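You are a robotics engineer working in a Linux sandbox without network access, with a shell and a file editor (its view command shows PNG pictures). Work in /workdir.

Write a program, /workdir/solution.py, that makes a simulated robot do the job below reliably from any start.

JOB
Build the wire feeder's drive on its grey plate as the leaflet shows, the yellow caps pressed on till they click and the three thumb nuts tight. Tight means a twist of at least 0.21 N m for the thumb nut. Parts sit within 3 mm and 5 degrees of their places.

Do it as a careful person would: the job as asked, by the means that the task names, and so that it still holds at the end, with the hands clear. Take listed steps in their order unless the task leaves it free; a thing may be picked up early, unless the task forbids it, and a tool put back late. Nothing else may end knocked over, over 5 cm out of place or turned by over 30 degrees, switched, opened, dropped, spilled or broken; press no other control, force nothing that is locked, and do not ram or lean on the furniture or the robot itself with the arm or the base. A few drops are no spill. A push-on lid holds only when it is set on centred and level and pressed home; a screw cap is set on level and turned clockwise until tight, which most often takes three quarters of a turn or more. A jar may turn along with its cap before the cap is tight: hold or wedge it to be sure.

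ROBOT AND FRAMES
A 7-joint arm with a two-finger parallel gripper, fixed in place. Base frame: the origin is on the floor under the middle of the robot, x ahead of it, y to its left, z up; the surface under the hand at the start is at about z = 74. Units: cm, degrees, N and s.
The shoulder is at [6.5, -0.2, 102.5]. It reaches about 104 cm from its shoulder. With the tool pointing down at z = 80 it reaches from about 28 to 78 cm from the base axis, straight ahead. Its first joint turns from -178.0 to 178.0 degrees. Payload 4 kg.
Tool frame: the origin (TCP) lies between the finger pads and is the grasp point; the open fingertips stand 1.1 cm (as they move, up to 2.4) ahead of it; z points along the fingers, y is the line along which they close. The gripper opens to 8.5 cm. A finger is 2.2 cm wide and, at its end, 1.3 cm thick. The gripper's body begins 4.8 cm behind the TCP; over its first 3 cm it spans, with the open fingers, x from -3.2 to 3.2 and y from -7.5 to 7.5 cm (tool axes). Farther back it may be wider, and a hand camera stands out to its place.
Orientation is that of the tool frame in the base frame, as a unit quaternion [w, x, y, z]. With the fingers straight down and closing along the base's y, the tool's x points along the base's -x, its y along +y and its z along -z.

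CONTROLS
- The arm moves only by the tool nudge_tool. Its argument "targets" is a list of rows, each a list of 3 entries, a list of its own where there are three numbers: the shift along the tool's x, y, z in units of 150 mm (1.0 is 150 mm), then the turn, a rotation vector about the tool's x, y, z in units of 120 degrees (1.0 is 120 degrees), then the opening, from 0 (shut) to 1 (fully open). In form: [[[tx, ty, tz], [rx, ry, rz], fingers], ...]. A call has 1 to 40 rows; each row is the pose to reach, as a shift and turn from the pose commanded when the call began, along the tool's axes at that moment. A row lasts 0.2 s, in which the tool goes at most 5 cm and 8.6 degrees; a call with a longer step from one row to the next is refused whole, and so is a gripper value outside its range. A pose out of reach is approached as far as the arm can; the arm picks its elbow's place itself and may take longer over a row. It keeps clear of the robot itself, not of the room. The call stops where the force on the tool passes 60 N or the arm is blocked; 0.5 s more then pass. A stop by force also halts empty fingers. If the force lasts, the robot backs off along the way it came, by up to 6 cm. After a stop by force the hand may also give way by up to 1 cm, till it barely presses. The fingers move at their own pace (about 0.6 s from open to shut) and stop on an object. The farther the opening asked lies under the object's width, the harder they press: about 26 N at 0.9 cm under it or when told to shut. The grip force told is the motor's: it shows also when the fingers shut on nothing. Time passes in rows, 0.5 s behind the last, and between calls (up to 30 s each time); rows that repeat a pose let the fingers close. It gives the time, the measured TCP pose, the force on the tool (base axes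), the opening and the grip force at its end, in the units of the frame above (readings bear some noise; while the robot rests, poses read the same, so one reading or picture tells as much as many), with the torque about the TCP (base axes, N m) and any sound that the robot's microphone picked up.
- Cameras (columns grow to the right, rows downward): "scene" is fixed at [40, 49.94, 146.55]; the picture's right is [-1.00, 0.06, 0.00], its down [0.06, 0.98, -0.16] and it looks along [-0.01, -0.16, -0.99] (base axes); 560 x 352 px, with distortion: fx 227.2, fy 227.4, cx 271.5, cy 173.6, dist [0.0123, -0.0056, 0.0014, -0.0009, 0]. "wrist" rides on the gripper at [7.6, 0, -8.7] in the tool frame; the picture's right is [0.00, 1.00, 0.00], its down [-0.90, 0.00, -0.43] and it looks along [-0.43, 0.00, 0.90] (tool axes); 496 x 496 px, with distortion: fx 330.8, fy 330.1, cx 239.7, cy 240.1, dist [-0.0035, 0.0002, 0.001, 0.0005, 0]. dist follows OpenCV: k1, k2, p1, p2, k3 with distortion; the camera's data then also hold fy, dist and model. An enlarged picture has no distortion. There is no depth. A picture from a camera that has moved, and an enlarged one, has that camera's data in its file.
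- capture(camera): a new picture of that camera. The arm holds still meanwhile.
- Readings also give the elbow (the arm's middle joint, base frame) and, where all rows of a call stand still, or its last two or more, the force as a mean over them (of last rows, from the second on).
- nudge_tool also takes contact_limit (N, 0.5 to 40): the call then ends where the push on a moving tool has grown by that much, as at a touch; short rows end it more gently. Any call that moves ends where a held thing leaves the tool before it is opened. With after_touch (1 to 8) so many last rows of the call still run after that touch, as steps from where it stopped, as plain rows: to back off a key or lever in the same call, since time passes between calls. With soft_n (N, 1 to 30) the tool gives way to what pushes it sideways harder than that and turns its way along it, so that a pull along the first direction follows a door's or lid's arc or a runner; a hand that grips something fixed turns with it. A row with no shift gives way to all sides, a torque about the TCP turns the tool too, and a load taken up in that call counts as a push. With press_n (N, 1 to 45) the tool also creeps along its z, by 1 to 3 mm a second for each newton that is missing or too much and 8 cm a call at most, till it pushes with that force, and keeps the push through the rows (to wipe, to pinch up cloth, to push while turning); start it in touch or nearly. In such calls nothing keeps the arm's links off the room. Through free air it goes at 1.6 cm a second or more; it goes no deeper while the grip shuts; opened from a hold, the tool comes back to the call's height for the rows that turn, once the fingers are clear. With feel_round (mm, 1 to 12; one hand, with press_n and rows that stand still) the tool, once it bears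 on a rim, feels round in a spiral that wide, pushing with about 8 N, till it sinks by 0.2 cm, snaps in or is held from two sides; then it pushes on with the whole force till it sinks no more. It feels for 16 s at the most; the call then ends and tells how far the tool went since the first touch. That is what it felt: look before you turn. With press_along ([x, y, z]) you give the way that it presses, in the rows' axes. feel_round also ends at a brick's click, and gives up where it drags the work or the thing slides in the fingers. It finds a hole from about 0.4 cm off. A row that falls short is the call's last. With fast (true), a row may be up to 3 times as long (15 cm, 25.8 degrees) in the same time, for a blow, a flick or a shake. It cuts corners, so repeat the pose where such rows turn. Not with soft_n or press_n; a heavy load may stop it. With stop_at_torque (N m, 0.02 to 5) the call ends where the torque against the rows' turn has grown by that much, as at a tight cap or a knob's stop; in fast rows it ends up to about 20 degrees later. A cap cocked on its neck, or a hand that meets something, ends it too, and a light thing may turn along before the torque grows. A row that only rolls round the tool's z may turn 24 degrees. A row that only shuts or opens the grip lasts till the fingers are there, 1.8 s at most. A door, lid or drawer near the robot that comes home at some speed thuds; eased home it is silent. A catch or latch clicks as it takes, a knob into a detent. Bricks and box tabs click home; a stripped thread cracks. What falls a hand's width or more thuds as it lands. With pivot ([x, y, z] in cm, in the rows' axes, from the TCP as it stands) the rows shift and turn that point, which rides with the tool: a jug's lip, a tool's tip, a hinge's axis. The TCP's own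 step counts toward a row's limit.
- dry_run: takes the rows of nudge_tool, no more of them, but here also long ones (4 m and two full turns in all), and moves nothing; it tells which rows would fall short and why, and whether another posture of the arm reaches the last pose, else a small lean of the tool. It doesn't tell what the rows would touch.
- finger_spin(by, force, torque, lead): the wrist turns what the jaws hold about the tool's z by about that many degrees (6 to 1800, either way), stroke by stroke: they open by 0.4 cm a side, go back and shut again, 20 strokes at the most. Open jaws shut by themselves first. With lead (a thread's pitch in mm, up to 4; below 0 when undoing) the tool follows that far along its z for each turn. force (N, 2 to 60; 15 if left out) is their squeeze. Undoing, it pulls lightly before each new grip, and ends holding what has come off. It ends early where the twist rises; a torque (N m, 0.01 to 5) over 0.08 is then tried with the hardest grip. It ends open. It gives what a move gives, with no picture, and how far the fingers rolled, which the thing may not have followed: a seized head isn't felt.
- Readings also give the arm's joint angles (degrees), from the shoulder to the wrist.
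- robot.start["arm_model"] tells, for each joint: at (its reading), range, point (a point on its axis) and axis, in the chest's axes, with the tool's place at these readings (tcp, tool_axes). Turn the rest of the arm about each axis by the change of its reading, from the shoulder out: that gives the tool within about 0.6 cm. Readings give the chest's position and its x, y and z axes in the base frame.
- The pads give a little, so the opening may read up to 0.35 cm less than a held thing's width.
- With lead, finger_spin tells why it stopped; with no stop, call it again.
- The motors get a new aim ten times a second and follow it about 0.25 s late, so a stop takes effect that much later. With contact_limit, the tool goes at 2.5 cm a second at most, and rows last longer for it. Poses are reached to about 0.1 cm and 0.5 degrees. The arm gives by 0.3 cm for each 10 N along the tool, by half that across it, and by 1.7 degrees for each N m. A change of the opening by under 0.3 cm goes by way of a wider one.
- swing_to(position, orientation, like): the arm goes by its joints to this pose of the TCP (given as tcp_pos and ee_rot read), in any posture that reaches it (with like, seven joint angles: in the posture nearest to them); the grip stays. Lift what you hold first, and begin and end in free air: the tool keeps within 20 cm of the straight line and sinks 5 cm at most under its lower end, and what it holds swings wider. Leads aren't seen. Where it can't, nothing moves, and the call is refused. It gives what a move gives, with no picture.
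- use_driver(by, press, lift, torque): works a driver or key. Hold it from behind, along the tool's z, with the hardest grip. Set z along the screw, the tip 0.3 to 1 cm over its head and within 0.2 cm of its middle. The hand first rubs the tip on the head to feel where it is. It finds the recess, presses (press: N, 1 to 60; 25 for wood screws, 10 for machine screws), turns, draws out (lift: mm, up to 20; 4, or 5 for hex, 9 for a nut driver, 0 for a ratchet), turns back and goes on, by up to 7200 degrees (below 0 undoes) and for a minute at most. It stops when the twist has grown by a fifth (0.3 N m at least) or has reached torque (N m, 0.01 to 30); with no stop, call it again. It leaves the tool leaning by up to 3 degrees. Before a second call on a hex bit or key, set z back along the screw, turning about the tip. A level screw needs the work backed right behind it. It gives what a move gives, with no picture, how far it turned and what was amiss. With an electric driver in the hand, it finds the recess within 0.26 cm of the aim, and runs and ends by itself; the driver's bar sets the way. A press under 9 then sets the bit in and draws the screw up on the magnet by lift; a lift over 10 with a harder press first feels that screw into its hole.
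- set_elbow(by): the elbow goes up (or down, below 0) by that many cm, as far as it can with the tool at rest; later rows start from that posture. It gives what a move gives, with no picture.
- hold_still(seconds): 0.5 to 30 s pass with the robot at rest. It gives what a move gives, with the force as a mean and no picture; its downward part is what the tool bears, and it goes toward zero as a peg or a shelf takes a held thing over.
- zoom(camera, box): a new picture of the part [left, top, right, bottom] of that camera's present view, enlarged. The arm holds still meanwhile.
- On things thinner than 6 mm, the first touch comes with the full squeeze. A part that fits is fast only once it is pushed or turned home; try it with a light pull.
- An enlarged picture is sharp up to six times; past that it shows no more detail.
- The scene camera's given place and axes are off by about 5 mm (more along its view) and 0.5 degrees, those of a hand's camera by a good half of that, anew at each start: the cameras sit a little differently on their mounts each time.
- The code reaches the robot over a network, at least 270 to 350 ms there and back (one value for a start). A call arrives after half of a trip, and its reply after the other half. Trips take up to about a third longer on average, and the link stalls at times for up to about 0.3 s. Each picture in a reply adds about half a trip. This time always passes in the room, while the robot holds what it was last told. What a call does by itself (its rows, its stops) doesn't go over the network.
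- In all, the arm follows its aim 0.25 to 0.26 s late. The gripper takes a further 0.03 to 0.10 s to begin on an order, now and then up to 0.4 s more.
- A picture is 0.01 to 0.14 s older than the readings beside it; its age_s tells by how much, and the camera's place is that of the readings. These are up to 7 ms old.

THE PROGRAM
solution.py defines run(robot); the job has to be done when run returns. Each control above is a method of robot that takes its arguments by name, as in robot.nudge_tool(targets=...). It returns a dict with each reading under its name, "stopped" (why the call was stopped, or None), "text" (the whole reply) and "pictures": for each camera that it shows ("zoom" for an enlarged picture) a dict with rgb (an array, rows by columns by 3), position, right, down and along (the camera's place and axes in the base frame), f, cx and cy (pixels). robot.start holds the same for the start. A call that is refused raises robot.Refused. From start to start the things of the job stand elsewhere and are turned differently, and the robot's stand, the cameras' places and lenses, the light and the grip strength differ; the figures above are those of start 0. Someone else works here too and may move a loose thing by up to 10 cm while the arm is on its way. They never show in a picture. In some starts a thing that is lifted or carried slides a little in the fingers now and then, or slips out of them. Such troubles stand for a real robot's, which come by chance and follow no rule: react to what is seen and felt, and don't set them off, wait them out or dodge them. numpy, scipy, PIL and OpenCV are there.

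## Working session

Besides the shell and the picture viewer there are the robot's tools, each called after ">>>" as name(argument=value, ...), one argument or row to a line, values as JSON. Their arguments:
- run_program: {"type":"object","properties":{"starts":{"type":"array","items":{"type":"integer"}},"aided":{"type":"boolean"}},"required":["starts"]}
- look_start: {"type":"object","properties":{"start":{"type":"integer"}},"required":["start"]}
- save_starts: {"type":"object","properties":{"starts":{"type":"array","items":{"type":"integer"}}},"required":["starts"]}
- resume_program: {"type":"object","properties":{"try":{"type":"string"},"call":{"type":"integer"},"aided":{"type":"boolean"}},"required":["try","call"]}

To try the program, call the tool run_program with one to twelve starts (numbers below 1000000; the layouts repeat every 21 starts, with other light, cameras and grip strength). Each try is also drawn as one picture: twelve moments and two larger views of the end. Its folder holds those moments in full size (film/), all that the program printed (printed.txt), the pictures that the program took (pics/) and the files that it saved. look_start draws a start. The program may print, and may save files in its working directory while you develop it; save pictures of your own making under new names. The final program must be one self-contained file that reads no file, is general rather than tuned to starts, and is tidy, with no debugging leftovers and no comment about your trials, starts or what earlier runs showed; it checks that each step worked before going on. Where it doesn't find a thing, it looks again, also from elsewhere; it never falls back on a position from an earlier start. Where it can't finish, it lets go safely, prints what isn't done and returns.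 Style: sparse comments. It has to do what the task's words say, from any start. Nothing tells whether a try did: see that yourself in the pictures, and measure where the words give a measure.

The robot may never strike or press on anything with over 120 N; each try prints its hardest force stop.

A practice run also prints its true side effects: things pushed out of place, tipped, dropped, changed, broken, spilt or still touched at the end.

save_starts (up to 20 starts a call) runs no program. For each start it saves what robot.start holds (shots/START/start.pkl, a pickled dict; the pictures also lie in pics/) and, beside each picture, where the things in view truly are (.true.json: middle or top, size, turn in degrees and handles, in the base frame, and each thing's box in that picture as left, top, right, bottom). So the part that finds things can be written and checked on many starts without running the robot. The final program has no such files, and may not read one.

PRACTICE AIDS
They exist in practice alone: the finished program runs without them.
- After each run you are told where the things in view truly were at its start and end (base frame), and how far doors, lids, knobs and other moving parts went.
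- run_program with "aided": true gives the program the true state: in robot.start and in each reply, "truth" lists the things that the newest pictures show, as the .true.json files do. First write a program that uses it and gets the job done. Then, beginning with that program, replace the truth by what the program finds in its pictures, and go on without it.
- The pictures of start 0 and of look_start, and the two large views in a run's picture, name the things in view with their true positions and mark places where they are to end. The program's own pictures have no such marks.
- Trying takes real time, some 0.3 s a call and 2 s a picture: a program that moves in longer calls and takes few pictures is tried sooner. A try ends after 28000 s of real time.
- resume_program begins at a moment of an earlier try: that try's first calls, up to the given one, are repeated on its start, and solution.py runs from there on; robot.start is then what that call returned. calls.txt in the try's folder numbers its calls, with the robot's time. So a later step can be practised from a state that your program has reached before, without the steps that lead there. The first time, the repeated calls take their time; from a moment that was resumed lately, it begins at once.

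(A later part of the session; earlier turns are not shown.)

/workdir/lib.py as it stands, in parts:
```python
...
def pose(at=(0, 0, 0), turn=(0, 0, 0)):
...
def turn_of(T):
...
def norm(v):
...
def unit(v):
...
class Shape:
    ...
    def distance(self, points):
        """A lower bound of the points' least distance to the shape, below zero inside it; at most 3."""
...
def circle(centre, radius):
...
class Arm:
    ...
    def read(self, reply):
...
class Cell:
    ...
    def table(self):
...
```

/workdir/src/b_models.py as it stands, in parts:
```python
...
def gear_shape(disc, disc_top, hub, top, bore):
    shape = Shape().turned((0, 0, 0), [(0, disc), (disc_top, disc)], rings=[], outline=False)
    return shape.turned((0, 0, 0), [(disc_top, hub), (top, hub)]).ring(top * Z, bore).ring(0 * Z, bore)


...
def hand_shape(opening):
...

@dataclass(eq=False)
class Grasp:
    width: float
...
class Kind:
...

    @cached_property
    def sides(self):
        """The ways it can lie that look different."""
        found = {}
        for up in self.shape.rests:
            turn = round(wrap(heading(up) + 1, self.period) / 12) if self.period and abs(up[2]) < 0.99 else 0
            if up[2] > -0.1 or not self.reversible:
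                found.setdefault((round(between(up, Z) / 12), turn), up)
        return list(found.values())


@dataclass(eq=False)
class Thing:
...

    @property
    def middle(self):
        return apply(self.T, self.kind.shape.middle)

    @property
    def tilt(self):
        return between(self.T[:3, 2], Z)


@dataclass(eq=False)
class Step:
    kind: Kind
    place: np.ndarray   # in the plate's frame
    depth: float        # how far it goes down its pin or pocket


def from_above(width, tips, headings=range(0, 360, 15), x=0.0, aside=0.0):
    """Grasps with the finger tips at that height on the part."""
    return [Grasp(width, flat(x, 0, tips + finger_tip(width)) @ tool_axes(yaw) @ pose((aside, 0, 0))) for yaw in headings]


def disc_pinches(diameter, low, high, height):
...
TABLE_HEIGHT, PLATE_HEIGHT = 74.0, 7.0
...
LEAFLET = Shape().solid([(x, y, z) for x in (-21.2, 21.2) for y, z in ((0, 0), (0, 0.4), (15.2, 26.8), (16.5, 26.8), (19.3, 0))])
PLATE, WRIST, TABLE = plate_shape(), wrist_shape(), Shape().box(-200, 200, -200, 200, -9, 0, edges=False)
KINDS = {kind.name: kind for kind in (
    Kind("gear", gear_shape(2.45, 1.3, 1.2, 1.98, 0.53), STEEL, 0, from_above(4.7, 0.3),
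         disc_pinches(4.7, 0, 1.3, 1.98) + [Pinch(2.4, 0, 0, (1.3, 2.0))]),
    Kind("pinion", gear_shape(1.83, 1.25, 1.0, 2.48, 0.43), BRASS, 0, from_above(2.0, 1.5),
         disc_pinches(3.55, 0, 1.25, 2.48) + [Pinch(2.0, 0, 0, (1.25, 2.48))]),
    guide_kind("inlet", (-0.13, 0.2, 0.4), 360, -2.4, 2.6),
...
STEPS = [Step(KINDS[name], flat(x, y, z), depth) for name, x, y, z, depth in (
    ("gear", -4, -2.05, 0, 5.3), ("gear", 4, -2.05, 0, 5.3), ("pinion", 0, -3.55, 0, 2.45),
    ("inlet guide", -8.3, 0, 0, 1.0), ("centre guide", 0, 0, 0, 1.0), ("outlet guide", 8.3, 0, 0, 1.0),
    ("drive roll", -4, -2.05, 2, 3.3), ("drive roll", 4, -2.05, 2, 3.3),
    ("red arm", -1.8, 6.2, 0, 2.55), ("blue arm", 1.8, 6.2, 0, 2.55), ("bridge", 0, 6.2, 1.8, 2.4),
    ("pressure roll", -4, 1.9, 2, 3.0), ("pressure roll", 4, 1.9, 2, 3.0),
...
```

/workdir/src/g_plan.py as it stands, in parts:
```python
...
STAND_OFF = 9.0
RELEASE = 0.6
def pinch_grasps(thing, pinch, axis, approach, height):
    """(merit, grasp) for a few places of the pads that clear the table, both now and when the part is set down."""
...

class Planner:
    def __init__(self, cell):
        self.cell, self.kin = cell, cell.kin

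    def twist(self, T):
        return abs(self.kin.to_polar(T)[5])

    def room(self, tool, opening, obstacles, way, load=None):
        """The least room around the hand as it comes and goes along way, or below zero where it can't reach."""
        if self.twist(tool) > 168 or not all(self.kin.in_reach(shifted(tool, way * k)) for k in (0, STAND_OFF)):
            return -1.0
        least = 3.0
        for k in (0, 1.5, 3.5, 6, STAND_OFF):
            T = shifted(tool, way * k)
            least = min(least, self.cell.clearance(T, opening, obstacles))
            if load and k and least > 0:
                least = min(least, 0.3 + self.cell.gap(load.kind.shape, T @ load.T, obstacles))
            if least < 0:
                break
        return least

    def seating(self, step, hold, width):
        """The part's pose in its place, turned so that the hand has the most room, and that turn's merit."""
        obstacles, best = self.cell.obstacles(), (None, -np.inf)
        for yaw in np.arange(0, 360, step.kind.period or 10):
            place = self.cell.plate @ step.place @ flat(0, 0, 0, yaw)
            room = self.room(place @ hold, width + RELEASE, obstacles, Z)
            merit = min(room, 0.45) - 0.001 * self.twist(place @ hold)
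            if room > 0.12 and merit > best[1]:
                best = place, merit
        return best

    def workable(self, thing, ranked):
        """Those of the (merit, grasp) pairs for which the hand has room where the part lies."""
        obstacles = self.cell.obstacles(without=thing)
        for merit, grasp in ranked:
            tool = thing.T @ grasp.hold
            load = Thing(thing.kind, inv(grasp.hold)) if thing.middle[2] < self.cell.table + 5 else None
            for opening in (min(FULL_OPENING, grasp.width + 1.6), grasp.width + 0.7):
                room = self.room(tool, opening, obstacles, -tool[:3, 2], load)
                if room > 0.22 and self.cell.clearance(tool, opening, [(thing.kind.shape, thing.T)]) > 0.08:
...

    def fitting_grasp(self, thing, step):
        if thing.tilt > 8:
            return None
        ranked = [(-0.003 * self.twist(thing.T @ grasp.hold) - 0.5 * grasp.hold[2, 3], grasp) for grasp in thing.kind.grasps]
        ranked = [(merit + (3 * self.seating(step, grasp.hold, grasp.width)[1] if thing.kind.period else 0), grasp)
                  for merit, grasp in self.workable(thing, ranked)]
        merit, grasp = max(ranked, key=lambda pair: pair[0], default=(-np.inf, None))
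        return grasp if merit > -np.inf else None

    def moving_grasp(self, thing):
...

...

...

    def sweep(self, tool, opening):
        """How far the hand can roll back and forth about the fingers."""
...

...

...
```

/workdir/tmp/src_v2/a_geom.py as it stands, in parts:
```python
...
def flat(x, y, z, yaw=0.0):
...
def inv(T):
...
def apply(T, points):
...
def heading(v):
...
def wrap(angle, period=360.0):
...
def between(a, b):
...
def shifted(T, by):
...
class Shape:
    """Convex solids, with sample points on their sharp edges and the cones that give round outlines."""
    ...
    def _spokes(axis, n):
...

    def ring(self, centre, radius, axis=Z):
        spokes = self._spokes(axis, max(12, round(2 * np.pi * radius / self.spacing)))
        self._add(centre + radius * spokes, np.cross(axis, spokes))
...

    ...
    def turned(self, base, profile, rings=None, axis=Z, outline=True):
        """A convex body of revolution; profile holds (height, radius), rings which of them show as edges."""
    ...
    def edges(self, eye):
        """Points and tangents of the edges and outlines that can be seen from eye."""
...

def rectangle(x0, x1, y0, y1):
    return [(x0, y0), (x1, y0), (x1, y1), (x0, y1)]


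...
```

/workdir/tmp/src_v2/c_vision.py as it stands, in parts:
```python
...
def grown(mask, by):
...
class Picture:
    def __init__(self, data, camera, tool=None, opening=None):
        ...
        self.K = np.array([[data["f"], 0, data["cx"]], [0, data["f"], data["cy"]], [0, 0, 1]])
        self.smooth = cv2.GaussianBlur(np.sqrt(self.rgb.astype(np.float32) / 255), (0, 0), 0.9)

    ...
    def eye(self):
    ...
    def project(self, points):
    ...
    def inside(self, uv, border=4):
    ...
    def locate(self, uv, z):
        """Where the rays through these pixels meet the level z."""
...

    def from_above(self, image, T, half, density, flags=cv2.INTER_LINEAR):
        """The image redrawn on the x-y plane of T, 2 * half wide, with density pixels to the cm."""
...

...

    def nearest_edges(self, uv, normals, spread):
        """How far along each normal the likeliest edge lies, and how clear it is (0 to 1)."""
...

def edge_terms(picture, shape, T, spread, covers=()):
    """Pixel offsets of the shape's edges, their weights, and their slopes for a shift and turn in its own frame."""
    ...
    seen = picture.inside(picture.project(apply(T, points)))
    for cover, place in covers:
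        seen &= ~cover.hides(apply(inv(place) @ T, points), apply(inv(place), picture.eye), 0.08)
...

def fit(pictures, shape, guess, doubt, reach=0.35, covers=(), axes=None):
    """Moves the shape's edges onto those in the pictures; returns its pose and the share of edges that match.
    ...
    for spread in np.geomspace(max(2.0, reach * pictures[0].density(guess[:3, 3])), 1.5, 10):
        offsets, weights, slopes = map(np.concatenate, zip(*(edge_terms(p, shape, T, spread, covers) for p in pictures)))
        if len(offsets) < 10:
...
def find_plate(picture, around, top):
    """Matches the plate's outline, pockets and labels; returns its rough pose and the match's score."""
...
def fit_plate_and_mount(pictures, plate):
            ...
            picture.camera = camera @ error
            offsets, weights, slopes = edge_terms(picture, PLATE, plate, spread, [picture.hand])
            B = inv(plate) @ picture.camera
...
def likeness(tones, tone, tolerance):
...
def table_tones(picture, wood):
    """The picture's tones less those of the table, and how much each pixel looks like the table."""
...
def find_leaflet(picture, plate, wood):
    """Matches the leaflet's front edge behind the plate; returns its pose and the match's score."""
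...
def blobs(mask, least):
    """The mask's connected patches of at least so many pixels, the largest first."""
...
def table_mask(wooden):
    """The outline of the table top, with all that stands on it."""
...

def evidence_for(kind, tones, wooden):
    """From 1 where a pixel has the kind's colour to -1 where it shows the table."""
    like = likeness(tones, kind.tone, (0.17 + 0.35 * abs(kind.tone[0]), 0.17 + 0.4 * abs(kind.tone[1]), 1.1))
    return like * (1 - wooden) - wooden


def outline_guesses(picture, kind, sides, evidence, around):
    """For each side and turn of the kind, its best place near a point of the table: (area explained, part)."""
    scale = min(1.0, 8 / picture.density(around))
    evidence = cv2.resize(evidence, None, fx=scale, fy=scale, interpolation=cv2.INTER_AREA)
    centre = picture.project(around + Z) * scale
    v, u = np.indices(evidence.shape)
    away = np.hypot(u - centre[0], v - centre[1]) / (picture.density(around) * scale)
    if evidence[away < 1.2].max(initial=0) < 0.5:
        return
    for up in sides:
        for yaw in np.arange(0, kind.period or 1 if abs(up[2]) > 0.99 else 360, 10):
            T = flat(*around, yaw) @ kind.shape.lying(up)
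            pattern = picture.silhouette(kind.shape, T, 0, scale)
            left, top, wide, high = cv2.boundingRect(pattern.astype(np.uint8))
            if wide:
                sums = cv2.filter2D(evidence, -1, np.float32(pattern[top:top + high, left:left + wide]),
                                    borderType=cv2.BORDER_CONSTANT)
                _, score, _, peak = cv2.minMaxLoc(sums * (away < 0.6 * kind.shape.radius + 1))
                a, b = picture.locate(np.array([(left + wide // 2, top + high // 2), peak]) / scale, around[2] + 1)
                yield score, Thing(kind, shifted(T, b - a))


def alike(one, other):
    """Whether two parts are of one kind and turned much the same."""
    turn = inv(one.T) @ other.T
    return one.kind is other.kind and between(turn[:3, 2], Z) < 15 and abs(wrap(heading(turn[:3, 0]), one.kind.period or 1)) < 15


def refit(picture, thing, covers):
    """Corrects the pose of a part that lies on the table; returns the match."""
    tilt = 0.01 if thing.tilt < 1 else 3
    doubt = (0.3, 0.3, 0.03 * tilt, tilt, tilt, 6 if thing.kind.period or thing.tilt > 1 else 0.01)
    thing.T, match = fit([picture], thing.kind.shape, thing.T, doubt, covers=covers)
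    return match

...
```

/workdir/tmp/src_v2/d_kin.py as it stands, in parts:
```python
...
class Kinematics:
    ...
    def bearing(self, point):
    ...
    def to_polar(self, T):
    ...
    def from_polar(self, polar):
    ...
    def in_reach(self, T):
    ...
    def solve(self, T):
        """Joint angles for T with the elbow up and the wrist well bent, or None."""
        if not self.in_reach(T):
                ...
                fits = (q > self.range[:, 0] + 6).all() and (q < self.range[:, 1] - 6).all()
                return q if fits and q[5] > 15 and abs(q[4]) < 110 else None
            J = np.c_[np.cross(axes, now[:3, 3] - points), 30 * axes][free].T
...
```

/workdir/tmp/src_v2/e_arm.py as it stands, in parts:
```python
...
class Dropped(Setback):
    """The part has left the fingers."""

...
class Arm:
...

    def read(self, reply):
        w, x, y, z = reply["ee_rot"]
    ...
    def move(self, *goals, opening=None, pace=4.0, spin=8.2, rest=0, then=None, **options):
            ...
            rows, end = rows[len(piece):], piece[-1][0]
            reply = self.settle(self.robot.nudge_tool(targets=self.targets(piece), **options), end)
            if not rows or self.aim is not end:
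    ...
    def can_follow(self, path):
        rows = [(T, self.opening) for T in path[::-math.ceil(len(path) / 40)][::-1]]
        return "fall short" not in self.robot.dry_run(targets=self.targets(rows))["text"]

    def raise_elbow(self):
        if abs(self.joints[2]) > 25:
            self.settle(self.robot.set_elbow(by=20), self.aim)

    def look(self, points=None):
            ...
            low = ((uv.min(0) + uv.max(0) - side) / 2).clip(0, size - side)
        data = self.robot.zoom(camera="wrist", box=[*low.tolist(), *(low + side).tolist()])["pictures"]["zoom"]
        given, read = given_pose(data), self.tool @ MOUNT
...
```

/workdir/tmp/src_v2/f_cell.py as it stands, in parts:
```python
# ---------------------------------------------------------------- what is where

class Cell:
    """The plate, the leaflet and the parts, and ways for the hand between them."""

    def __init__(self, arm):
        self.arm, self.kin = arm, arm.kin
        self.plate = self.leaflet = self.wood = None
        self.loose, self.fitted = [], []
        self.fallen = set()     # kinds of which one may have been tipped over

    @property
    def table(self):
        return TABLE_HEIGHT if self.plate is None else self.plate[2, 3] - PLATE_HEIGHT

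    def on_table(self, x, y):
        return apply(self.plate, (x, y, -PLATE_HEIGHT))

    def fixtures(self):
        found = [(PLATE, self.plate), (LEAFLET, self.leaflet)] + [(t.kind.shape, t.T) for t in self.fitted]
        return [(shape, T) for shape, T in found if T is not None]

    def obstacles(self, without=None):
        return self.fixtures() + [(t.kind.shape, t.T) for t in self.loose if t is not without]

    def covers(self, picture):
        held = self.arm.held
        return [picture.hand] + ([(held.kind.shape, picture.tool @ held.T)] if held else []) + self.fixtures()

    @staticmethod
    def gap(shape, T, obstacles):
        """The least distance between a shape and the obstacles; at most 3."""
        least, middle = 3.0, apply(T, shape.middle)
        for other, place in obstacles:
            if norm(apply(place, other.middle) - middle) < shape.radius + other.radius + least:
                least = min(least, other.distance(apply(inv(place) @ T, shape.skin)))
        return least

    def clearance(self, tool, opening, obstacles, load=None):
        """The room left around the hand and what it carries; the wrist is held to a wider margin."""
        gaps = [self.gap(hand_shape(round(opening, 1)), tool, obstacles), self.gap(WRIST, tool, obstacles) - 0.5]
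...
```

```bash
cd /workdir && python3 - <<'E'
def edit(p,pairs):
    s=open(p).read()
    for a,b in pairs:
        if isinstance(a,tuple):
            i=s.index(a[0]); j=s.index(a[1],i) if a[1] else len(s)
            s=s[:i]+b+s[j:]
        else:
            assert a in s,(p,a); s=s.replace(a,b)
    open(p,'w').write(s)
open('tmp/edit.py','w').write('''def edit(p,pairs):
    p='/workdir/src/'+p; s=open(p).read()
    for a,b in pairs:
        if isinstance(a,tuple):
            i=s.index(a[0]); j=s.index(a[1],i) if a[1] else len(s)
            s=s[:i]+b+s[j:]
        else:
            assert a in s,(p,a); s=s.replace(a,b)
    open(p,'w').write(s)
''')
edit('src/a_geom.py',[
('''def rectangle(''','''def directions(n):
    """n directions spread evenly over the sphere."""
    z, a = 1 - (2 * np.arange(n) + 1) / n, 2.39996 * np.arange(n)
    return np.c_[np.sqrt(1 - z * z) * np.cos(a), np.sqrt(1 - z * z) * np.sin(a), z]


def rectangle('''),
('''    def ring(self, centre, radius, axis=Z):
        spokes = self._spokes(axis, max(12, round(2 * np.pi * radius / self.spacing)))''',
'''    def ring(self, centre, radius, axis=Z, count=None):
        spokes = self._spokes(axis, count or max(12, round(2 * np.pi * radius / self.spacing)))'''),
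])
edit('src/b_models.py',[
('''    shape = Shape().turned((0, 0, 0), [(0, disc), (disc_top, disc)], rings=[], outline=False)
''','''    shape = Shape().turned((0, 0, 0), [(0, disc), (disc_top, disc)], rings=[])
    shape.ring(0 * Z, disc - 0.08, count=29).ring(disc_top * Z, disc - 0.12, count=19)
'''),
(('''    @cached_property
    def sides(self):''','''@dataclass(eq=False)
class Thing'''),'''    @cached_property
    def sides(self):
        """The directions that may point up when it lies or leans anyhow, as far as they look different."""
        found = []
        for up in [*self.shape.rests, *directions(90)]:
            twins = [apply(flat(0, 0, 0, yaw), up) for yaw in np.arange(0, 360, self.period or 5)]
            if (up[2] > -0.1 or not self.reversible) and all(between(twin, other) > 14 for twin in twins for other in found):
                found.append(up)
        return found


'''),
('''        return between(self.T[:3, 2], Z)
''','''        return between(self.T[:3, 2], Z)

    @property
    def bottom(self):
        return apply(self.T, self.kind.shape.corners)[:, 2].min()

    @property
    def standing(self):
        """Upright on the table, as the parts are laid out."""
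        return self.tilt < 0.3 and self.bottom < TABLE_HEIGHT + 2

    @property
    def body(self):
        return self.kind.shape, self.T
'''),
])
edit('src/c_vision.py',[
('''        self.smooth = cv2''','''        self.others = []    # (shape, pose) of what may hide a part, besides the hand
        self.smooth = cv2'''),
('''    @cached_property
    def tones(self):''','''    @property
    def covers(self):
        return [self.hand] + self.others

    @cached_property
    def tones(self):'''),
(('''    def from_above(self, image''','''    def nearest_edges'''),'''    def homography(self, T):
        """Takes the x-y plane of T to pixels."""
        return self.K @ (inv(self.camera) @ T)[:3, [0, 1, 3]]

    def from_above(self, image, T, half, density):
        """The image redrawn on the x-y plane of T, 2 * half wide, with density pixels to the cm."""
        grid = np.array([[1 / density, 0, -half], [0, 1 / density, -half], [0, 0, 1]])
        size = (round(2 * half * density) + 1,) * 2
        return cv2.warpPerspective(image, self.homography(T) @ grid, size, flags=cv2.INTER_LINEAR | cv2.WARP_INVERSE_MAP)

    def silhouette(self, shape, T, grow=0, scale=1.0):
        """The pixels that the shape covers, grown by so many pixels."""
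        mask = np.zeros(np.round(np.array(self.rgb.shape[:2]) * scale).astype(int), np.uint8)
        local, near = inv(self.camera) @ T, 2.5
        for solid in shape.solids:
            p = apply(local, solid)
            ahead, behind = p[p[:, 2] > near][:, None], p[p[:, 2] <= near]
            cuts = ahead + (behind - ahead) * (ahead[..., 2:] - near) / (ahead - behind)[..., 2:]
            p = np.vstack([ahead[:, 0], cuts.reshape(-1, 3)]) @ self.K.T
            if len(p):
                uv = (p[:, :2] / p[:, 2:] + 0.5) * scale - 0.5
                cv2.fillConvexPoly(mask, cv2.convexHull(np.round(uv * 8).astype(np.int32)), 1, shift=3)
        return grown(mask, grow)

    def covered(self, grow):
        return grown(np.any([self.silhouette(*cover) for cover in self.covers], axis=0), grow)

'''),
("def edge_terms(picture, shape, T, spread, covers=()):","def edge_terms(picture, shape, T, spread):"),
("for cover, place in covers:","for cover, place in picture.covers:"),
("reach=0.35, covers=(), axes=None):","reach=0.35, axes=None):"),
("edge_terms(p, shape, T, spread, covers)","edge_terms(p, shape, T, spread)"),
("edge_terms(picture, PLATE, plate, spread, [picture.hand])","edge_terms(picture, PLATE, plate, spread)"),
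(("def evidence_for",None),'''def evidence_for(kind, tones, wooden):
    """From 1 where a pixel has the kind's colour to -1 where it shows the table."""
    like = likeness(tones, kind.tone, (0.17 + 0.35 * abs(kind.tone[0]), 0.17 + 0.4 * abs(kind.tone[1]), 1.1))
    return like * (1 - wooden) - wooden


def changes(before, now, plate):
    """The pixels in which two pictures of the plate from much the same place differ."""
    warp, size = now.homography(plate) @ inv(before.homography(plate)), now.rgb.shape[1::-1]
    old, kernel = cv2.warpPerspective(before.smooth, warp, size, borderMode=cv2.BORDER_REPLICATE), np.ones((3, 3))
    beyond = np.maximum(cv2.erode(old, kernel) - now.smooth, now.smooth - cv2.dilate(old, kernel))
    return grown(grown(beyond.max(-1) > 0.035, -1), 1)


def outline_guesses(picture, kind, sides, evidence, around):
    """For each side and turn of the kind, its best place near a point of the ground: (area explained, part)."""
    scale = min(1.0, 8 / picture.density(around))
    evidence = cv2.resize(evidence, None, fx=scale, fy=scale, interpolation=cv2.INTER_AREA)
    centre = picture.project(around + Z) * scale
    v, u = np.indices(evidence.shape)
    away = np.hypot(u - centre[0], v - centre[1]) / (picture.density(around) * scale)
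    if evidence[away < 1.2].max(initial=0) < 0.5:
        return
    for up in sides:
        lying = kind.shape.lying(up)
        for yaw in np.arange(0, kind.period or 1 if abs(up[2]) > 0.99 else 360, 10 if up[2] > 0.99 else 15):
            T = flat(*around, yaw) @ lying
            pattern = picture.silhouette(kind.shape, T, 0, scale)
            left, top, wide, high = cv2.boundingRect(pattern.astype(np.uint8))
            if wide:
                sums = cv2.filter2D(evidence, -1, np.float32(pattern[top:top + high, left:left + wide]),
                                    borderType=cv2.BORDER_CONSTANT)
                _, score, _, peak = cv2.minMaxLoc(sums * (away < 0.6 * kind.shape.radius + 1))
                a, b = picture.locate(np.array([(left + wide // 2, top + high // 2), peak]) / scale, around[2] + 1)
                yield score, Thing(kind, shifted(T, b - a))


def alike(one, other, within=15):
    """Whether two parts are of one kind and turned much the same."""
    turn = inv(one.T) @ other.T
    return (one.kind is other.kind and between(turn[:3, 2], Z) < within
            and abs(wrap(heading(turn[:3, 0]), one.kind.period or 1)) < within)


def likely_parts(picture, around, evidence, fallen):
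    """The best few guesses that differ. evidence holds a map for each kind; fallen kinds may lie any way up."""
    guesses = [guess for kind in evidence
               for guess in outline_guesses(picture, kind, kind.sides if kind in fallen else [Z], evidence[kind], around)]
    guesses.sort(key=lambda guess: -guess[0])
    standing, tumbled = [], []
    for score, guess in takewhile(lambda pair: pair[0] > 0.7 * guesses[0][0], guesses):
        group, size = (standing, 6) if guess.tilt < 1 else (tumbled, 40)
        if len(group) < size and not any(alike(guess, other) for other in group):
            group.append(guess)
    return standing + tumbled


def refit(pictures, thing, tilt=3.0, height=0.1):
    """Corrects the pose of a loose part, whose tilt and height may be so far off; returns the match."""
    if thing.standing:
        doubt = (0.3, 0.3, 0.001, 0.01, 0.01, 6 if thing.kind.period else 0.01)
    else:
        doubt = (0.4, 0.4, height, tilt, tilt, 8)
    thing.T, match = fit(pictures, thing.kind.shape, thing.T, doubt)
    return match


def raised(thing, picture, by):
    """The part, moved up along the line of sight."""
    ray = picture.eye - thing.middle
    return Thing(thing.kind, shifted(thing.T, ray * by / ray[2]))


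def merit_of(picture, thing, evidence, match):
    """How much of the picture a part explains."""
    shape = thing.kind.shape
    area = evidence[picture.silhouette(*thing.body)].sum() / picture.density(thing.middle) ** 2
    length = len(shape.edges(apply(inv(thing.T), picture.eye))[0]) * shape.spacing
    return area * (1 + match) + 0.3 * length * (match - 0.5)


def identify(picture, around, wood, fallen):
    """The part that best explains what lies near a point of the table, or None."""
    tones, wooden = table_tones(picture, wood)
    free = table_mask(wooden) & ~picture.covered(2)
    evidence = {kind: evidence_for(kind, tones, wooden) * free for kind in KINDS.values()}
    best = 0.0, None
    for thing in likely_parts(picture, around, evidence, fallen):
        if not thing.standing:
            refit([picture], thing, tilt=15, height=0.5)
            thing = raised(thing, picture, around[2] - thing.bottom)
        match = refit([picture], thing)
        shown = picture.silhouette(*thing.body)
        rim = grown(shown, 0.3 * picture.density(around)) & ~shown & free
        merit = merit_of(picture, thing, evidence[thing.kind], match) * (1 if thing.standing else 0.9)
        if merit > best[0] and evidence[thing.kind][shown].mean() > 0.3:
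            if match > (0.45 if wooden[rim].sum() > 0.45 * rim.sum() else 0.75):
                best = merit, thing
    return best[1]


def identify_on_plate(pictures, around, kind, changed):
    """The pose of a part that has fallen on the plate, where the first picture has changed; or None."""
    top = pictures[0]
    density = top.density(around)
    filled = grown(grown(changed, 0.4 * density), -0.4 * density)
    evidence = np.float32(filled) - 0.6 * ~grown(filled, 0.2 * density)
    scored = []
    for guess in likely_parts(top, around, {kind: evidence}, {kind}):
        for lift in (0, 1.5, 3, 4.5):
            thing = raised(guess, top, lift)
            match = refit(pictures, thing, tilt=15, height=1.0)
            scored.append((match * merit_of(top, thing, evidence, match), thing))
    best = 0.0, None
    for _, thing in sorted(scored, key=lambda pair: -pair[0])[:8]:
        match = refit(pictures, thing, tilt=15, height=1.0)
        merit = match * merit_of(top, thing, evidence, match)
        if merit > best[0] and match > 0.45:
            best = merit, thing
    return best[1]
'''),
])
E
./build.sh; cat tmp/t8.py
```

```text
exec(open('/workdir/dev.py').read())
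FALLEN=set(KINDS.values()) if len(sys.argv)>1 else set()
ims=[];lab=[]
for s in (2,3,6,8,12,15):
    P,pics=load9(s)
    S=[p for p in pics if p.tag=='survey']; p=S[3]
    g=np.array([(x,y,-7) for x in range(-50,51,2) for y in range(-12,20,2) if abs(x)>15])
    uv=p.project(apply(P,g)); uv=uv[p.inside(uv)].astype(int); uv=uv[~p.silhouette(hand_shape(8.5),p.tool)[uv[:,1],uv[:,0]]]
    wood=np.median(p.tones[uv[:,1],uv[:,0],:2],0)
    L,sc=find_leaflet(p,P,wood); print(s,wood,(inv(P)@L)[:3,3],turn_of(inv(P)@L)[2],sc)
    for p in pics:
        if p.tag!='part': continue
        t=min(p.truth,key=lambda t:norm(p.project(np.array(t['centre']))-248)); k=NAMES[t['name']]
        t0=time.time()
        th=identify(p,np.array([t['centre'][0]+.3,t['centre'][1]-.3,P[2,3]-7]),wood,[(PLATE,P),(hand_shape(8.5),p.tool),(LEAFLET,L)],FALLEN)
        if th is None: print('  NONE',k,getattr(p,'notes',0)); ims.append(p.rgb); lab.append('NONE'); continue
        print('  ','' if k in th.kind.name else 'WRONG',k,(th.middle-t['centre'])[:2].round(2),round(wrap(heading(th.T[:3,0])-t['yaw'],th.kind.period or 1e-9),1),round(time.time()-t0,2)) if s in (6,) or k not in th.kind.name or norm((th.middle-t['centre'])[:2])>.2 or abs(wrap(heading(th.T[:3,0])-t['yaw'],th.kind.period or 1e-9))>2 else 0
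        if s in (3,12): ims.append(draw(p,th.kind.shape,th.T)); lab.append(th.kind.name)
mont(ims,'tmp/a.png',cols=8,size=245,labels=lab,gamma=0.8)
```

```bash
cd /workdir && python3 - <<'E'
exec(open('tmp/edit.py').read())
edit('c_vision.py',[("(0.3, 0.3, 0.001, 0.01","(0.3, 0.3, 0.0003, 0.01")])
edit('d_kin.py',[('"""Joint angles for T with the elbow up and the wrist well bent, or None."""','"""Joint angles for T with the elbow up, or None."""'),
("return q if fits and q[5] > 15 and abs(q[4]) < 110 else None","return q if fits and abs(q[4]) < 110 else None"),
('''        return None''','''        return None

    def easy(self, T):
        """Whether T is reached with the wrist well bent and not rolled near its end."""
        q = self.solve(T)
        return q is not None and q[5] > 15 and abs(q[6]) < 155''')])
s=open('src/d_kin.py').read()
# the early return of solve must stay a plain return
s=s.replace('''            return None

    def easy(self, T):
        """Whether T is reached with the wrist well bent and not rolled near its end."""
        q = self.solve(T)
        return q is not None and q[5] > 15 and abs(q[6]) < 155
        bearing''','''            return None
        bearing''')
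open('src/d_kin.py','w').write(s)
edit('e_arm.py',[
('''    """The part has left the fingers."""''','''    """The part is neither in the fingers nor in its place."""'''),
('''    def read(self, reply):''','''    def call(self, control, **arguments):
        try:
            return getattr(self.robot, control)(**arguments)
        except self.robot.Refused as refusal:
            raise Setback(f"{control} was refused ({refusal})") from refusal

    def read(self, reply):'''),
("self.robot.nudge_tool(targets=self.targets(piece), **options)",'self.call("nudge_tool", targets=self.targets(piece), **options)'),
("self.robot.dry_run(targets=self.targets(rows))",'self.call("dry_run", targets=self.targets(rows))'),
("self.robot.set_elbow(by=20)",'self.call("set_elbow", by=20)'),
('self.robot.zoom(camera="wrist", box','self.call("zoom", camera="wrist", box'),
])
open('src/f_cell.py','w').write('''# ---------------------------------------------------------------- what is where

class Cell:
    """The plate, the leaflet and the parts, and ways for the hand between them."""

    def __init__(self, arm):
        self.arm, self.kin = arm, arm.kin
        self.plate = self.leaflet = self.wood = None
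        self.loose, self.fitted = [], []
        self.fallen = set()     # kinds of which one may have been tipped over
        self.ground = []        # points at which the table is known to be
        self.reference = None   # the plate from above, as the last step left it

    @property
    def table(self):
        return TABLE_HEIGHT if self.plate is None else self.plate[2, 3] - PLATE_HEIGHT

    def on_table(self, x, y):
        return apply(self.plate, (x, y, -PLATE_HEIGHT))

    def has_ground(self, point):
        hull = cv2.convexHull(np.float32(self.ground)[:, :2].copy())
        return cv2.pointPolygonTest(hull, tuple(point[:2].tolist()), False) > 0

    def fixtures(self):
        found = [(PLATE, self.plate), (LEAFLET, self.leaflet)] + [thing.body for thing in self.fitted]
        return [(shape, T) for shape, T in found if T is not None]

    def obstacles(self, without=None):
        return self.fixtures() + [thing.body for thing in self.loose if thing is not without]

    @staticmethod
    def gap(shape, T, obstacles):
        """The least distance between a shape and the obstacles; at most 3."""
        least, middle = 3.0, apply(T, shape.middle)
        for other, place in obstacles:
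            if norm(apply(place, other.middle) - middle) < shape.radius + other.radius + least:
                least = min(least, other.distance(apply(inv(place) @ T, shape.skin)))
        return least

    def clearance(self, tool, opening, obstacles, load=None):
        """The room left around the hand and what it carries; the wrist is held to a wider margin."""
        gaps = [self.gap(hand_shape(round(opening, 1)), tool, obstacles), self.gap(WRIST, tool, obstacles) - 0.5]
        return min(gaps + ([self.gap(load.kind.shape, tool @ load.T, obstacles)] if load else []))

    def way(self, start, end, bow):
        """Polar poses from start to end, bowed outward by so much and as low as clears everything; or None."""
        arm, change = self.arm, np.abs(end - start)
        count = math.ceil(max(change[0] / 3, change[1] / 3.5 + abs(bow), (change[3:].sum() + change[0]) / 7.5, 1))
        stops = np.linspace(start, end, count + 1)
        stops[:, 1] += bow * np.sin(np.linspace(0, np.pi, count + 1))
        if arm.held:
            stops[1:-1, 2] = min(start[2], end[2])
        obstacles = self.obstacles() + [(TABLE, pose(self.table * Z))]
        for stop in stops:
            while True:
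                T = self.kin.pulled_in(self.kin.from_polar(stop))
                if self.kin.in_reach(T) and self.clearance(T, arm.opening, obstacles, arm.held) > 1.8:
                    break
                stop[2] += 1.5
                if stop[2] > self.table + 50:
                    return None
        apart = np.abs(np.subtract.outer(np.arange(count + 1), np.arange(count + 1)))
        stops[:, 2] = (stops[:, 2] - 5 * np.maximum(0, apart - 1)).max(1)
        return stops

    def route(self, goal):
        """Round the shoulder to the goal. A part is carried low, and beside other things rather than over them."""
        start, end = (self.kin.to_polar(T) for T in (self.arm.aim, goal))
        start[5] = self.arm.joints[6] + wrap(start[5] - self.arm.joints[6])
        ways = (stops for stops in (self.way(start, end, bow) for bow in (0, 6, -6, -14)) if stops is not None)
        if self.arm.held:
            ways = sorted(ways, key=lambda stops: (stops[:, 2] - self.table).sum())
        for stops in ways:
            for lift in (0, 8, 18):
                path = [self.kin.pulled_in(shifted(self.kin.from_polar(stop), lift * Z)) for stop in stops] + [goal]
                if self.arm.can_follow(path):
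                    return path[:1] * 2 + path[1:-1] + path[-2:]
        raise Setback("no clear way for the hand")

    def travel(self, goal):
        self.arm.move(*self.route(goal), pace=2.5 if self.arm.held else 4.5)
        if norm((self.arm.aim - goal)[:3, 3]) > 0.01:
            raise Setback("the arm didn't get there")
        self.arm.raise_elbow()

    def viewpoint(self, point, distance=44):
        """A reachable pose that shows the point in the upper half of the picture, as steeply as can be."""
        for lean in (*range(15, 65, 5), 10, 5, 0):
            T = view_from(point, distance, self.kin.bearing(point), lean) @ pose((-4, 0, 0))
            if self.kin.easy(T) and self.clearance(T, FULL_OPENING, self.fixtures()) > 2:
                return T
        return None

    def look(self, points=None):
        picture, held = self.arm.look(points), self.arm.held
        picture.others = self.fixtures() + ([(held.kind.shape, picture.tool @ held.T)] if held else [])
        return picture

    def locate_plate(self, scene):
        """Finds the plate, first where the scene camera shows it, else by looking round with the hand's."""
        top = TABLE_HEIGHT + PLATE_HEIGHT
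        guess, _ = find_plate(scene, scene.locate([scene.K[:2, 2]], top)[0], top)
        around = [apply(flat(*self.kin.shoulder[:2], top, bearing), (45, 0, 0)) for bearing in (0, 35, 70, -35)]
        for point in [apply(guess, (0, 2, 0))] + around:
            T = view_from(point, 46, self.kin.bearing(point), 27)
            if not self.kin.easy(T):
                continue
            self.travel(T)
            picture = self.arm.look()
            plate, score = find_plate(picture, point, top)
            plate, match = fit([picture], PLATE, plate, (1, 1, 0.5, 0.01, 0.01, 3), 0.5)
            if score > 0.5 and match > 0.6:
                self.plate = plate
                return picture
        raise Setback("the plate wasn't found")

    def set_up(self, scene):
        """Finds the plate, the table's colour and the leaflet, and calibrates the hand camera on the plate."""
        overview = self.locate_plate(scene)
        uv = overview.project([self.on_table(x, y) for x in range(-36, 37, 2) for y in range(-12, 22, 2) if abs(x) > 15])
        u, v = uv[overview.inside(uv)].astype(int).T
        self.wood = np.median(overview.tones[v, u, :2][~overview.covered(0)[v, u]], axis=0)
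        self.locate_leaflet(overview)
        pictures, ahead = [overview], heading(self.plate[:3, 1])
        corners = apply(self.plate, [(x, y, 0) for x in (-11.5, 11.5) for y in (-6.5, 8)])
        for x, yaw, lean in ((0, 0, 45), (-9, 0, 0), (0, 80, 0), (9, 0, 0), (0, -80, 0)):
            T = view_from(apply(self.plate, (x, 1, 0)), 25, ahead + yaw, lean)
            if self.kin.easy(T):
                self.travel(T)
                pictures.append(self.arm.look(corners))
        self.plate, match = self.arm.calibrate(pictures, self.plate)
        if match < 0.65:
            raise Setback("the plate's pose isn't certain")
        self.locate_leaflet(overview)
        self.ground = list(corners)
        self.reference = self.view_plate()

    def locate_leaflet(self, picture):
        leaflet, score = find_leaflet(picture, self.plate, self.wood)
        self.leaflet = leaflet if score > 0.4 else None

    def view_plate(self):
        self.arm.opening = FULL_OPENING
        self.travel(self.viewpoint(apply(self.plate, (0, 2, 0)), 36))
        return self.look(apply(self.plate, [(x, y, 3) for x in (-12.5, 12.5) for y in (-7.5, 12)]))

    def add(self, thing):
        """Notes a loose part, in place of any that it overlaps."""
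        self.loose = [other for other in self.loose if norm(other.middle - thing.middle) > 1.8
                      and self.gap(*thing.body, [other.body]) > -0.4] + [thing]

    def scan(self):
        """Takes a picture, forgets the parts that have left their places on the table and adds the new ones."""
        picture = self.look()
        tones, wooden = table_tones(picture, self.wood)
        covered = picture.covered(4)
        for thing in list(self.loose):
            shown = picture.silhouette(*thing.body)
            if picture.inside(picture.project(thing.middle), 10) and (shown & ~covered).sum() > 0.5 * shown.sum():
                colour = evidence_for(thing.kind, tones, wooden)[shown & ~covered].mean()
                if colour < 0.1 and refit([picture], replace(thing)) < 0.6:
                    self.loose.remove(thing)
        cut = picture.silhouette(*picture.hand, 7) | ~np.pad(np.ones(np.array(covered.shape) - 6, bool), 3)
        if self.arm.held:
            cut |= picture.silhouette(*picture.others[-1], 7)
        pixels = picture.K[0, 0] / (picture.eye[2] - self.table)
        strange = grown(grown(wooden < 0.25, -1), 1) & table_mask(wooden) & ~covered
        for _ in range(2):
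            known = list(self.loose)
            for thing in known:
                strange &= ~picture.silhouette(*thing.body, 0.5 * pixels)
            for blob in blobs(strange, 1.0 * pixels ** 2):
                _, depth, _, middle = cv2.minMaxLoc(cv2.distanceTransform(np.uint8(blob), cv2.DIST_L2, 3))
                if not (blob & cut).any() and depth > 0.3 * pixels and blob.sum() < 120 * pixels ** 2:
                    if not self.examine(picture.locate([middle], self.table + 1)[0] - Z):
                        strange &= ~blob
        return picture

    def examine(self, point):
        thing = identify(self.look(circle(point + Z, 8)), point, self.wood, self.fallen)
        if thing and self.gap(*thing.body, self.fixtures()) > -2:
            self.add(thing)
            self.ground.append(thing.middle)
            return thing
        return None

    def scan_plate(self, kind):
        """Looks for a part of that kind that has fallen on the plate; returns it or None."""
        pictures = [self.view_plate()]
        top = pictures[0]
        density = top.density(self.plate[:3, 3])
        changed = changes(self.reference, top, self.plate) & ~top.silhouette(*top.hand, 6)
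        on_plate = top.silhouette(PLATE, self.plate, -3)
        patches = [blob for blob in blobs(grown(changed, 0.3 * density), 2.5 * density ** 2) if on_plate[blob].mean() > 0.4]
        if not patches:
            return None
        point = top.locate([np.argwhere(patches[0]).mean(0)[::-1]], self.plate[2, 3] + 1)[0] - Z
        for yaw in (-65, 65, 0):
            T = view_from(point + 2 * Z, 26, self.kin.bearing(point) + yaw, -10)
            if len(pictures) < 3 and self.kin.easy(T) and self.clearance(T, FULL_OPENING, self.fixtures()) > 2:
                self.travel(T)
                pictures.append(self.look(circle(point + 2 * Z, kind.shape.radius + 4)))
        return identify_on_plate(pictures, point, kind, changed & patches[0])

    def search(self, wanted, near=None):
        """Looks over the table, starting near a point if given, until wanted() holds."""
        spots = [(-36, 14), (-36, -6), (0, -10), (0, 17), (36, -6), (36, 14), (20, 24), (-20, 24), (-48, 28), (48, 28),
                 (18, 2), (-18, 2), (-52, 0), (52, 0)]
        points = [self.on_table(*spot) for spot in spots]
        if near is not None:
            points = [near] + sorted(points, key=lambda point: norm(point - near))
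        for point in points:
            if wanted():
                break
            view = self.viewpoint(point)
            if view is not None:
                self.travel(view)
                self.scan()
        return wanted()
''')
edit('g_plan.py',[
(("class Planner:","    def sweep"),'''class Planner:
    def __init__(self, cell):
        self.cell, self.kin = cell, cell.kin
        self.failed = []    # poses of the tool at which a grasp has come to nothing

    def twist(self, T):
        return abs(self.kin.to_polar(T)[5])

    def next_step(self, kind):
        return next((step for step in STEPS[len(self.cell.fitted):] if step.kind is kind), None)

    def room(self, tool, opening, obstacles, way):
        """The least room around the hand as it comes and goes along way, or below zero where it can't reach."""
        if self.twist(tool) > 168 or not all(self.kin.in_reach(shifted(tool, way * k)) for k in (0, STAND_OFF)):
            return -1.0
        least = 3.0
        for k in (0, 1.5, 3.5, 6, STAND_OFF):
            least = min(least, self.cell.clearance(shifted(tool, way * k), opening, obstacles))
            if least < 0:
                break
        return least

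    def seating(self, step, hold, width):
        """The part's pose in its place, turned so that the hand has the most room, and that turn's merit."""
        obstacles, best = self.cell.obstacles(), (None, -np.inf)
        for yaw in np.arange(0, 360, step.kind.period or 5):
            place = self.cell.plate @ step.place @ flat(0, 0, 0, yaw)
            twist = self.twist(place @ hold)
            if twist < 150 and 0.45 - 0.001 * twist > best[1]:
                room = self.room(place @ hold, width + RELEASE, obstacles, Z)
                merit = min(room, 0.45) - 0.001 * twist
                if room > 0.12 and merit > best[1]:
                    best = place, merit
        return best

    def workable(self, thing, ranked):
        """Those of the (merit, grasp) pairs for which the hand has room where the part lies."""
        obstacles = self.cell.obstacles(without=thing)
        for merit, grasp in ranked:
            tool = thing.T @ grasp.hold
            if any(norm((tool - other)[:3, 3]) < 1 and norm(turn_of(inv(other) @ tool)) < 20 for other in self.failed):
                continue
            for opening in (min(FULL_OPENING, grasp.width + 1.6), grasp.width + 0.7):
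                room = self.room(tool, opening, obstacles, -tool[:3, 2])
                if room > 0.22 and self.cell.clearance(tool, opening, [thing.body]) > 0.08:
                    if self.kin.solve(tool) is not None:
                        merit += min(room, 1.0) + 0.5 * (opening - grasp.width) + self.kin.easy(tool)
                        yield merit, replace(grasp, opening=opening)
                    break

    def fitting_grasp(self, thing):
        step = self.next_step(thing.kind)
        if not (step and thing.standing):
            return None
        ranked = [(-0.003 * self.twist(thing.T @ grasp.hold) - 0.5 * grasp.hold[2, 3], grasp) for grasp in thing.kind.grasps]
        ranked = [(merit + (3 * self.seating(step, grasp.hold, grasp.width)[1] if thing.kind.period else 0), grasp)
                  for merit, grasp in self.workable(thing, ranked)]
        merit, grasp = max(ranked, key=lambda pair: pair[0], default=(-np.inf, None))
        return grasp if merit > -np.inf else None

    def moving_grasp(self, thing):
        """A grasp with which to set the part down elsewhere, as nearly upright as can be."""
        up, ranked, height = thing.T[2, :3], [], thing.T[2, 3] - thing.bottom
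        for pinch in thing.kind.pinches:
            for axis in pinch.axes[np.abs(pinch.axes @ up) < 0.6]:
                for lean in range(-60, 61, 10):
                    approach = apply(pose(turn=axis * lean), unit(axis * (axis @ up) - up))
                    for merit, grasp in pinch_grasps(thing, pinch, axis, approach, height):
                        ranked.append((merit - 0.003 * self.twist(thing.T @ grasp.hold), grasp))
        ranked.sort(key=lambda pair: -pair[0])
        return max(islice(self.workable(thing, ranked), 25), key=lambda pair: pair[0], default=(0, None))[1]

    def choose(self, things):
        """One of the parts with a grasp for it, or else a neighbour that is in the way, to be set aside."""
        for thing in things:
            grasp = self.fitting_grasp(thing) or self.moving_grasp(thing)
            if grasp:
                return thing, grasp
        for other in sorted(self.cell.loose, key=lambda other: norm(other.middle - things[0].middle)):
            if other not in things and self.cell.gap(*other.body, [things[0].body]) < 3:
                grasp = self.moving_grasp(other)
                if grasp:
                    return other, grasp
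        self.failed.clear()
        raise Setback(f"the {things[0].kind.name} can't be grasped where it lies")

    def promising(self, thing):
        """Whether the part could be fitted from where it lies, or at least turned more upright."""
        if thing.standing:
            grasp = self.fitting_grasp(thing)
            return grasp is not None and self.kin.easy(thing.T @ grasp.hold)
        grasp = self.moving_grasp(thing)
        return grasp is not None and between(grasp.rest, Z) < thing.tilt - 10

    def resting_place(self, rest):
        """A free place on the table where the held part can be set down with that side up and taken again."""
        cell, arm, held = self.cell, self.cell.arm, self.cell.arm.held
        obstacles, lying = cell.obstacles(), held.kind.shape.lying(rest)
        spots = [cell.on_table(side * x, y) for side in (-1, 1) for x in range(20, 46, 3) for y in range(-3, 22, 3)]
        spots.sort(key=lambda spot: norm(spot - arm.aim[:3, 3]) + 3 * abs(norm((spot - self.kin.shoulder)[:2]) - 53))
        possible = []
        for margin in (2.9, 1.5):
            for spot in filter(cell.has_ground, spots):
                ahead = self.kin.bearing(spot) - heading((lying @ inv(held.T))[:3, 0])
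                for yaw in (0, 45, -45, 90, -90, 135, -135):
                    thing = Thing(held.kind, flat(*spot, ahead + yaw) @ lying)
                    tool = thing.T @ inv(held.T)
                    if (cell.gap(*thing.body, obstacles) > margin and self.kin.easy(tool)
                            and self.room(tool, arm.width + 1.2, obstacles, Z) > 0.8):
                        if self.promising(thing):
                            return thing.T
                        possible.append(thing.T)
                        if len(possible) == 40:
                            return possible[0]
        if not possible:
            raise Setback("no room to set the part down")
        return possible[0]

''')])
E
sed -n '48,75p' src/d_kin.py
```

```text
        """The pose, moved toward the shoulder as far as it takes to reach it."""
        while self.stretch(T) > self.span - 1.0 and norm((T[:3, 3] - self.shoulder)[:2]) > 25:
            T = shifted(T, 0.5 * unit((self.shoulder - T[:3, 3]) * (1, 1, 0)))
        return T

    def solve(self, T):
        """Joint angles for T with the elbow up, or None."""
        if not self.in_reach(T):
            return None
        bearing = self.bearing(apply(T, self.wrist))
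        q = np.array([bearing, 40, 0, 70, 0, 70, wrap(heading(T[:3, 0]) - bearing)], float)
        free = [0, 1, 3, 4, 5, 6]
        for _ in range(40):
            now, points, axes = self.forward(q)
            error = np.r_[T[:3, 3] - now[:3, 3], 30 * np.radians(turn_of(T @ inv(now)))]
            if norm(error) < 0.01:
                fits = (q > self.range[:, 0] + 6).all() and (q < self.range[:, 1] - 6).all()
                return q if fits and abs(q[4]) < 110 else None
            J = np.c_[np.cross(axes, now[:3, 3] - points), 30 * axes][free].T
            step = np.degrees(np.linalg.solve(J.T @ J + 0.3 * np.eye(6), J.T @ error))
            q[free] += step * min(1.0, 20 / np.abs(step).max())
        return None

    def easy(self, T):
        """Whether T is reached with the wrist well bent and not rolled near its end."""
        q = self.solve(T)
        return q is not None and q[5] > 15 and abs(q[6]) < 155
```

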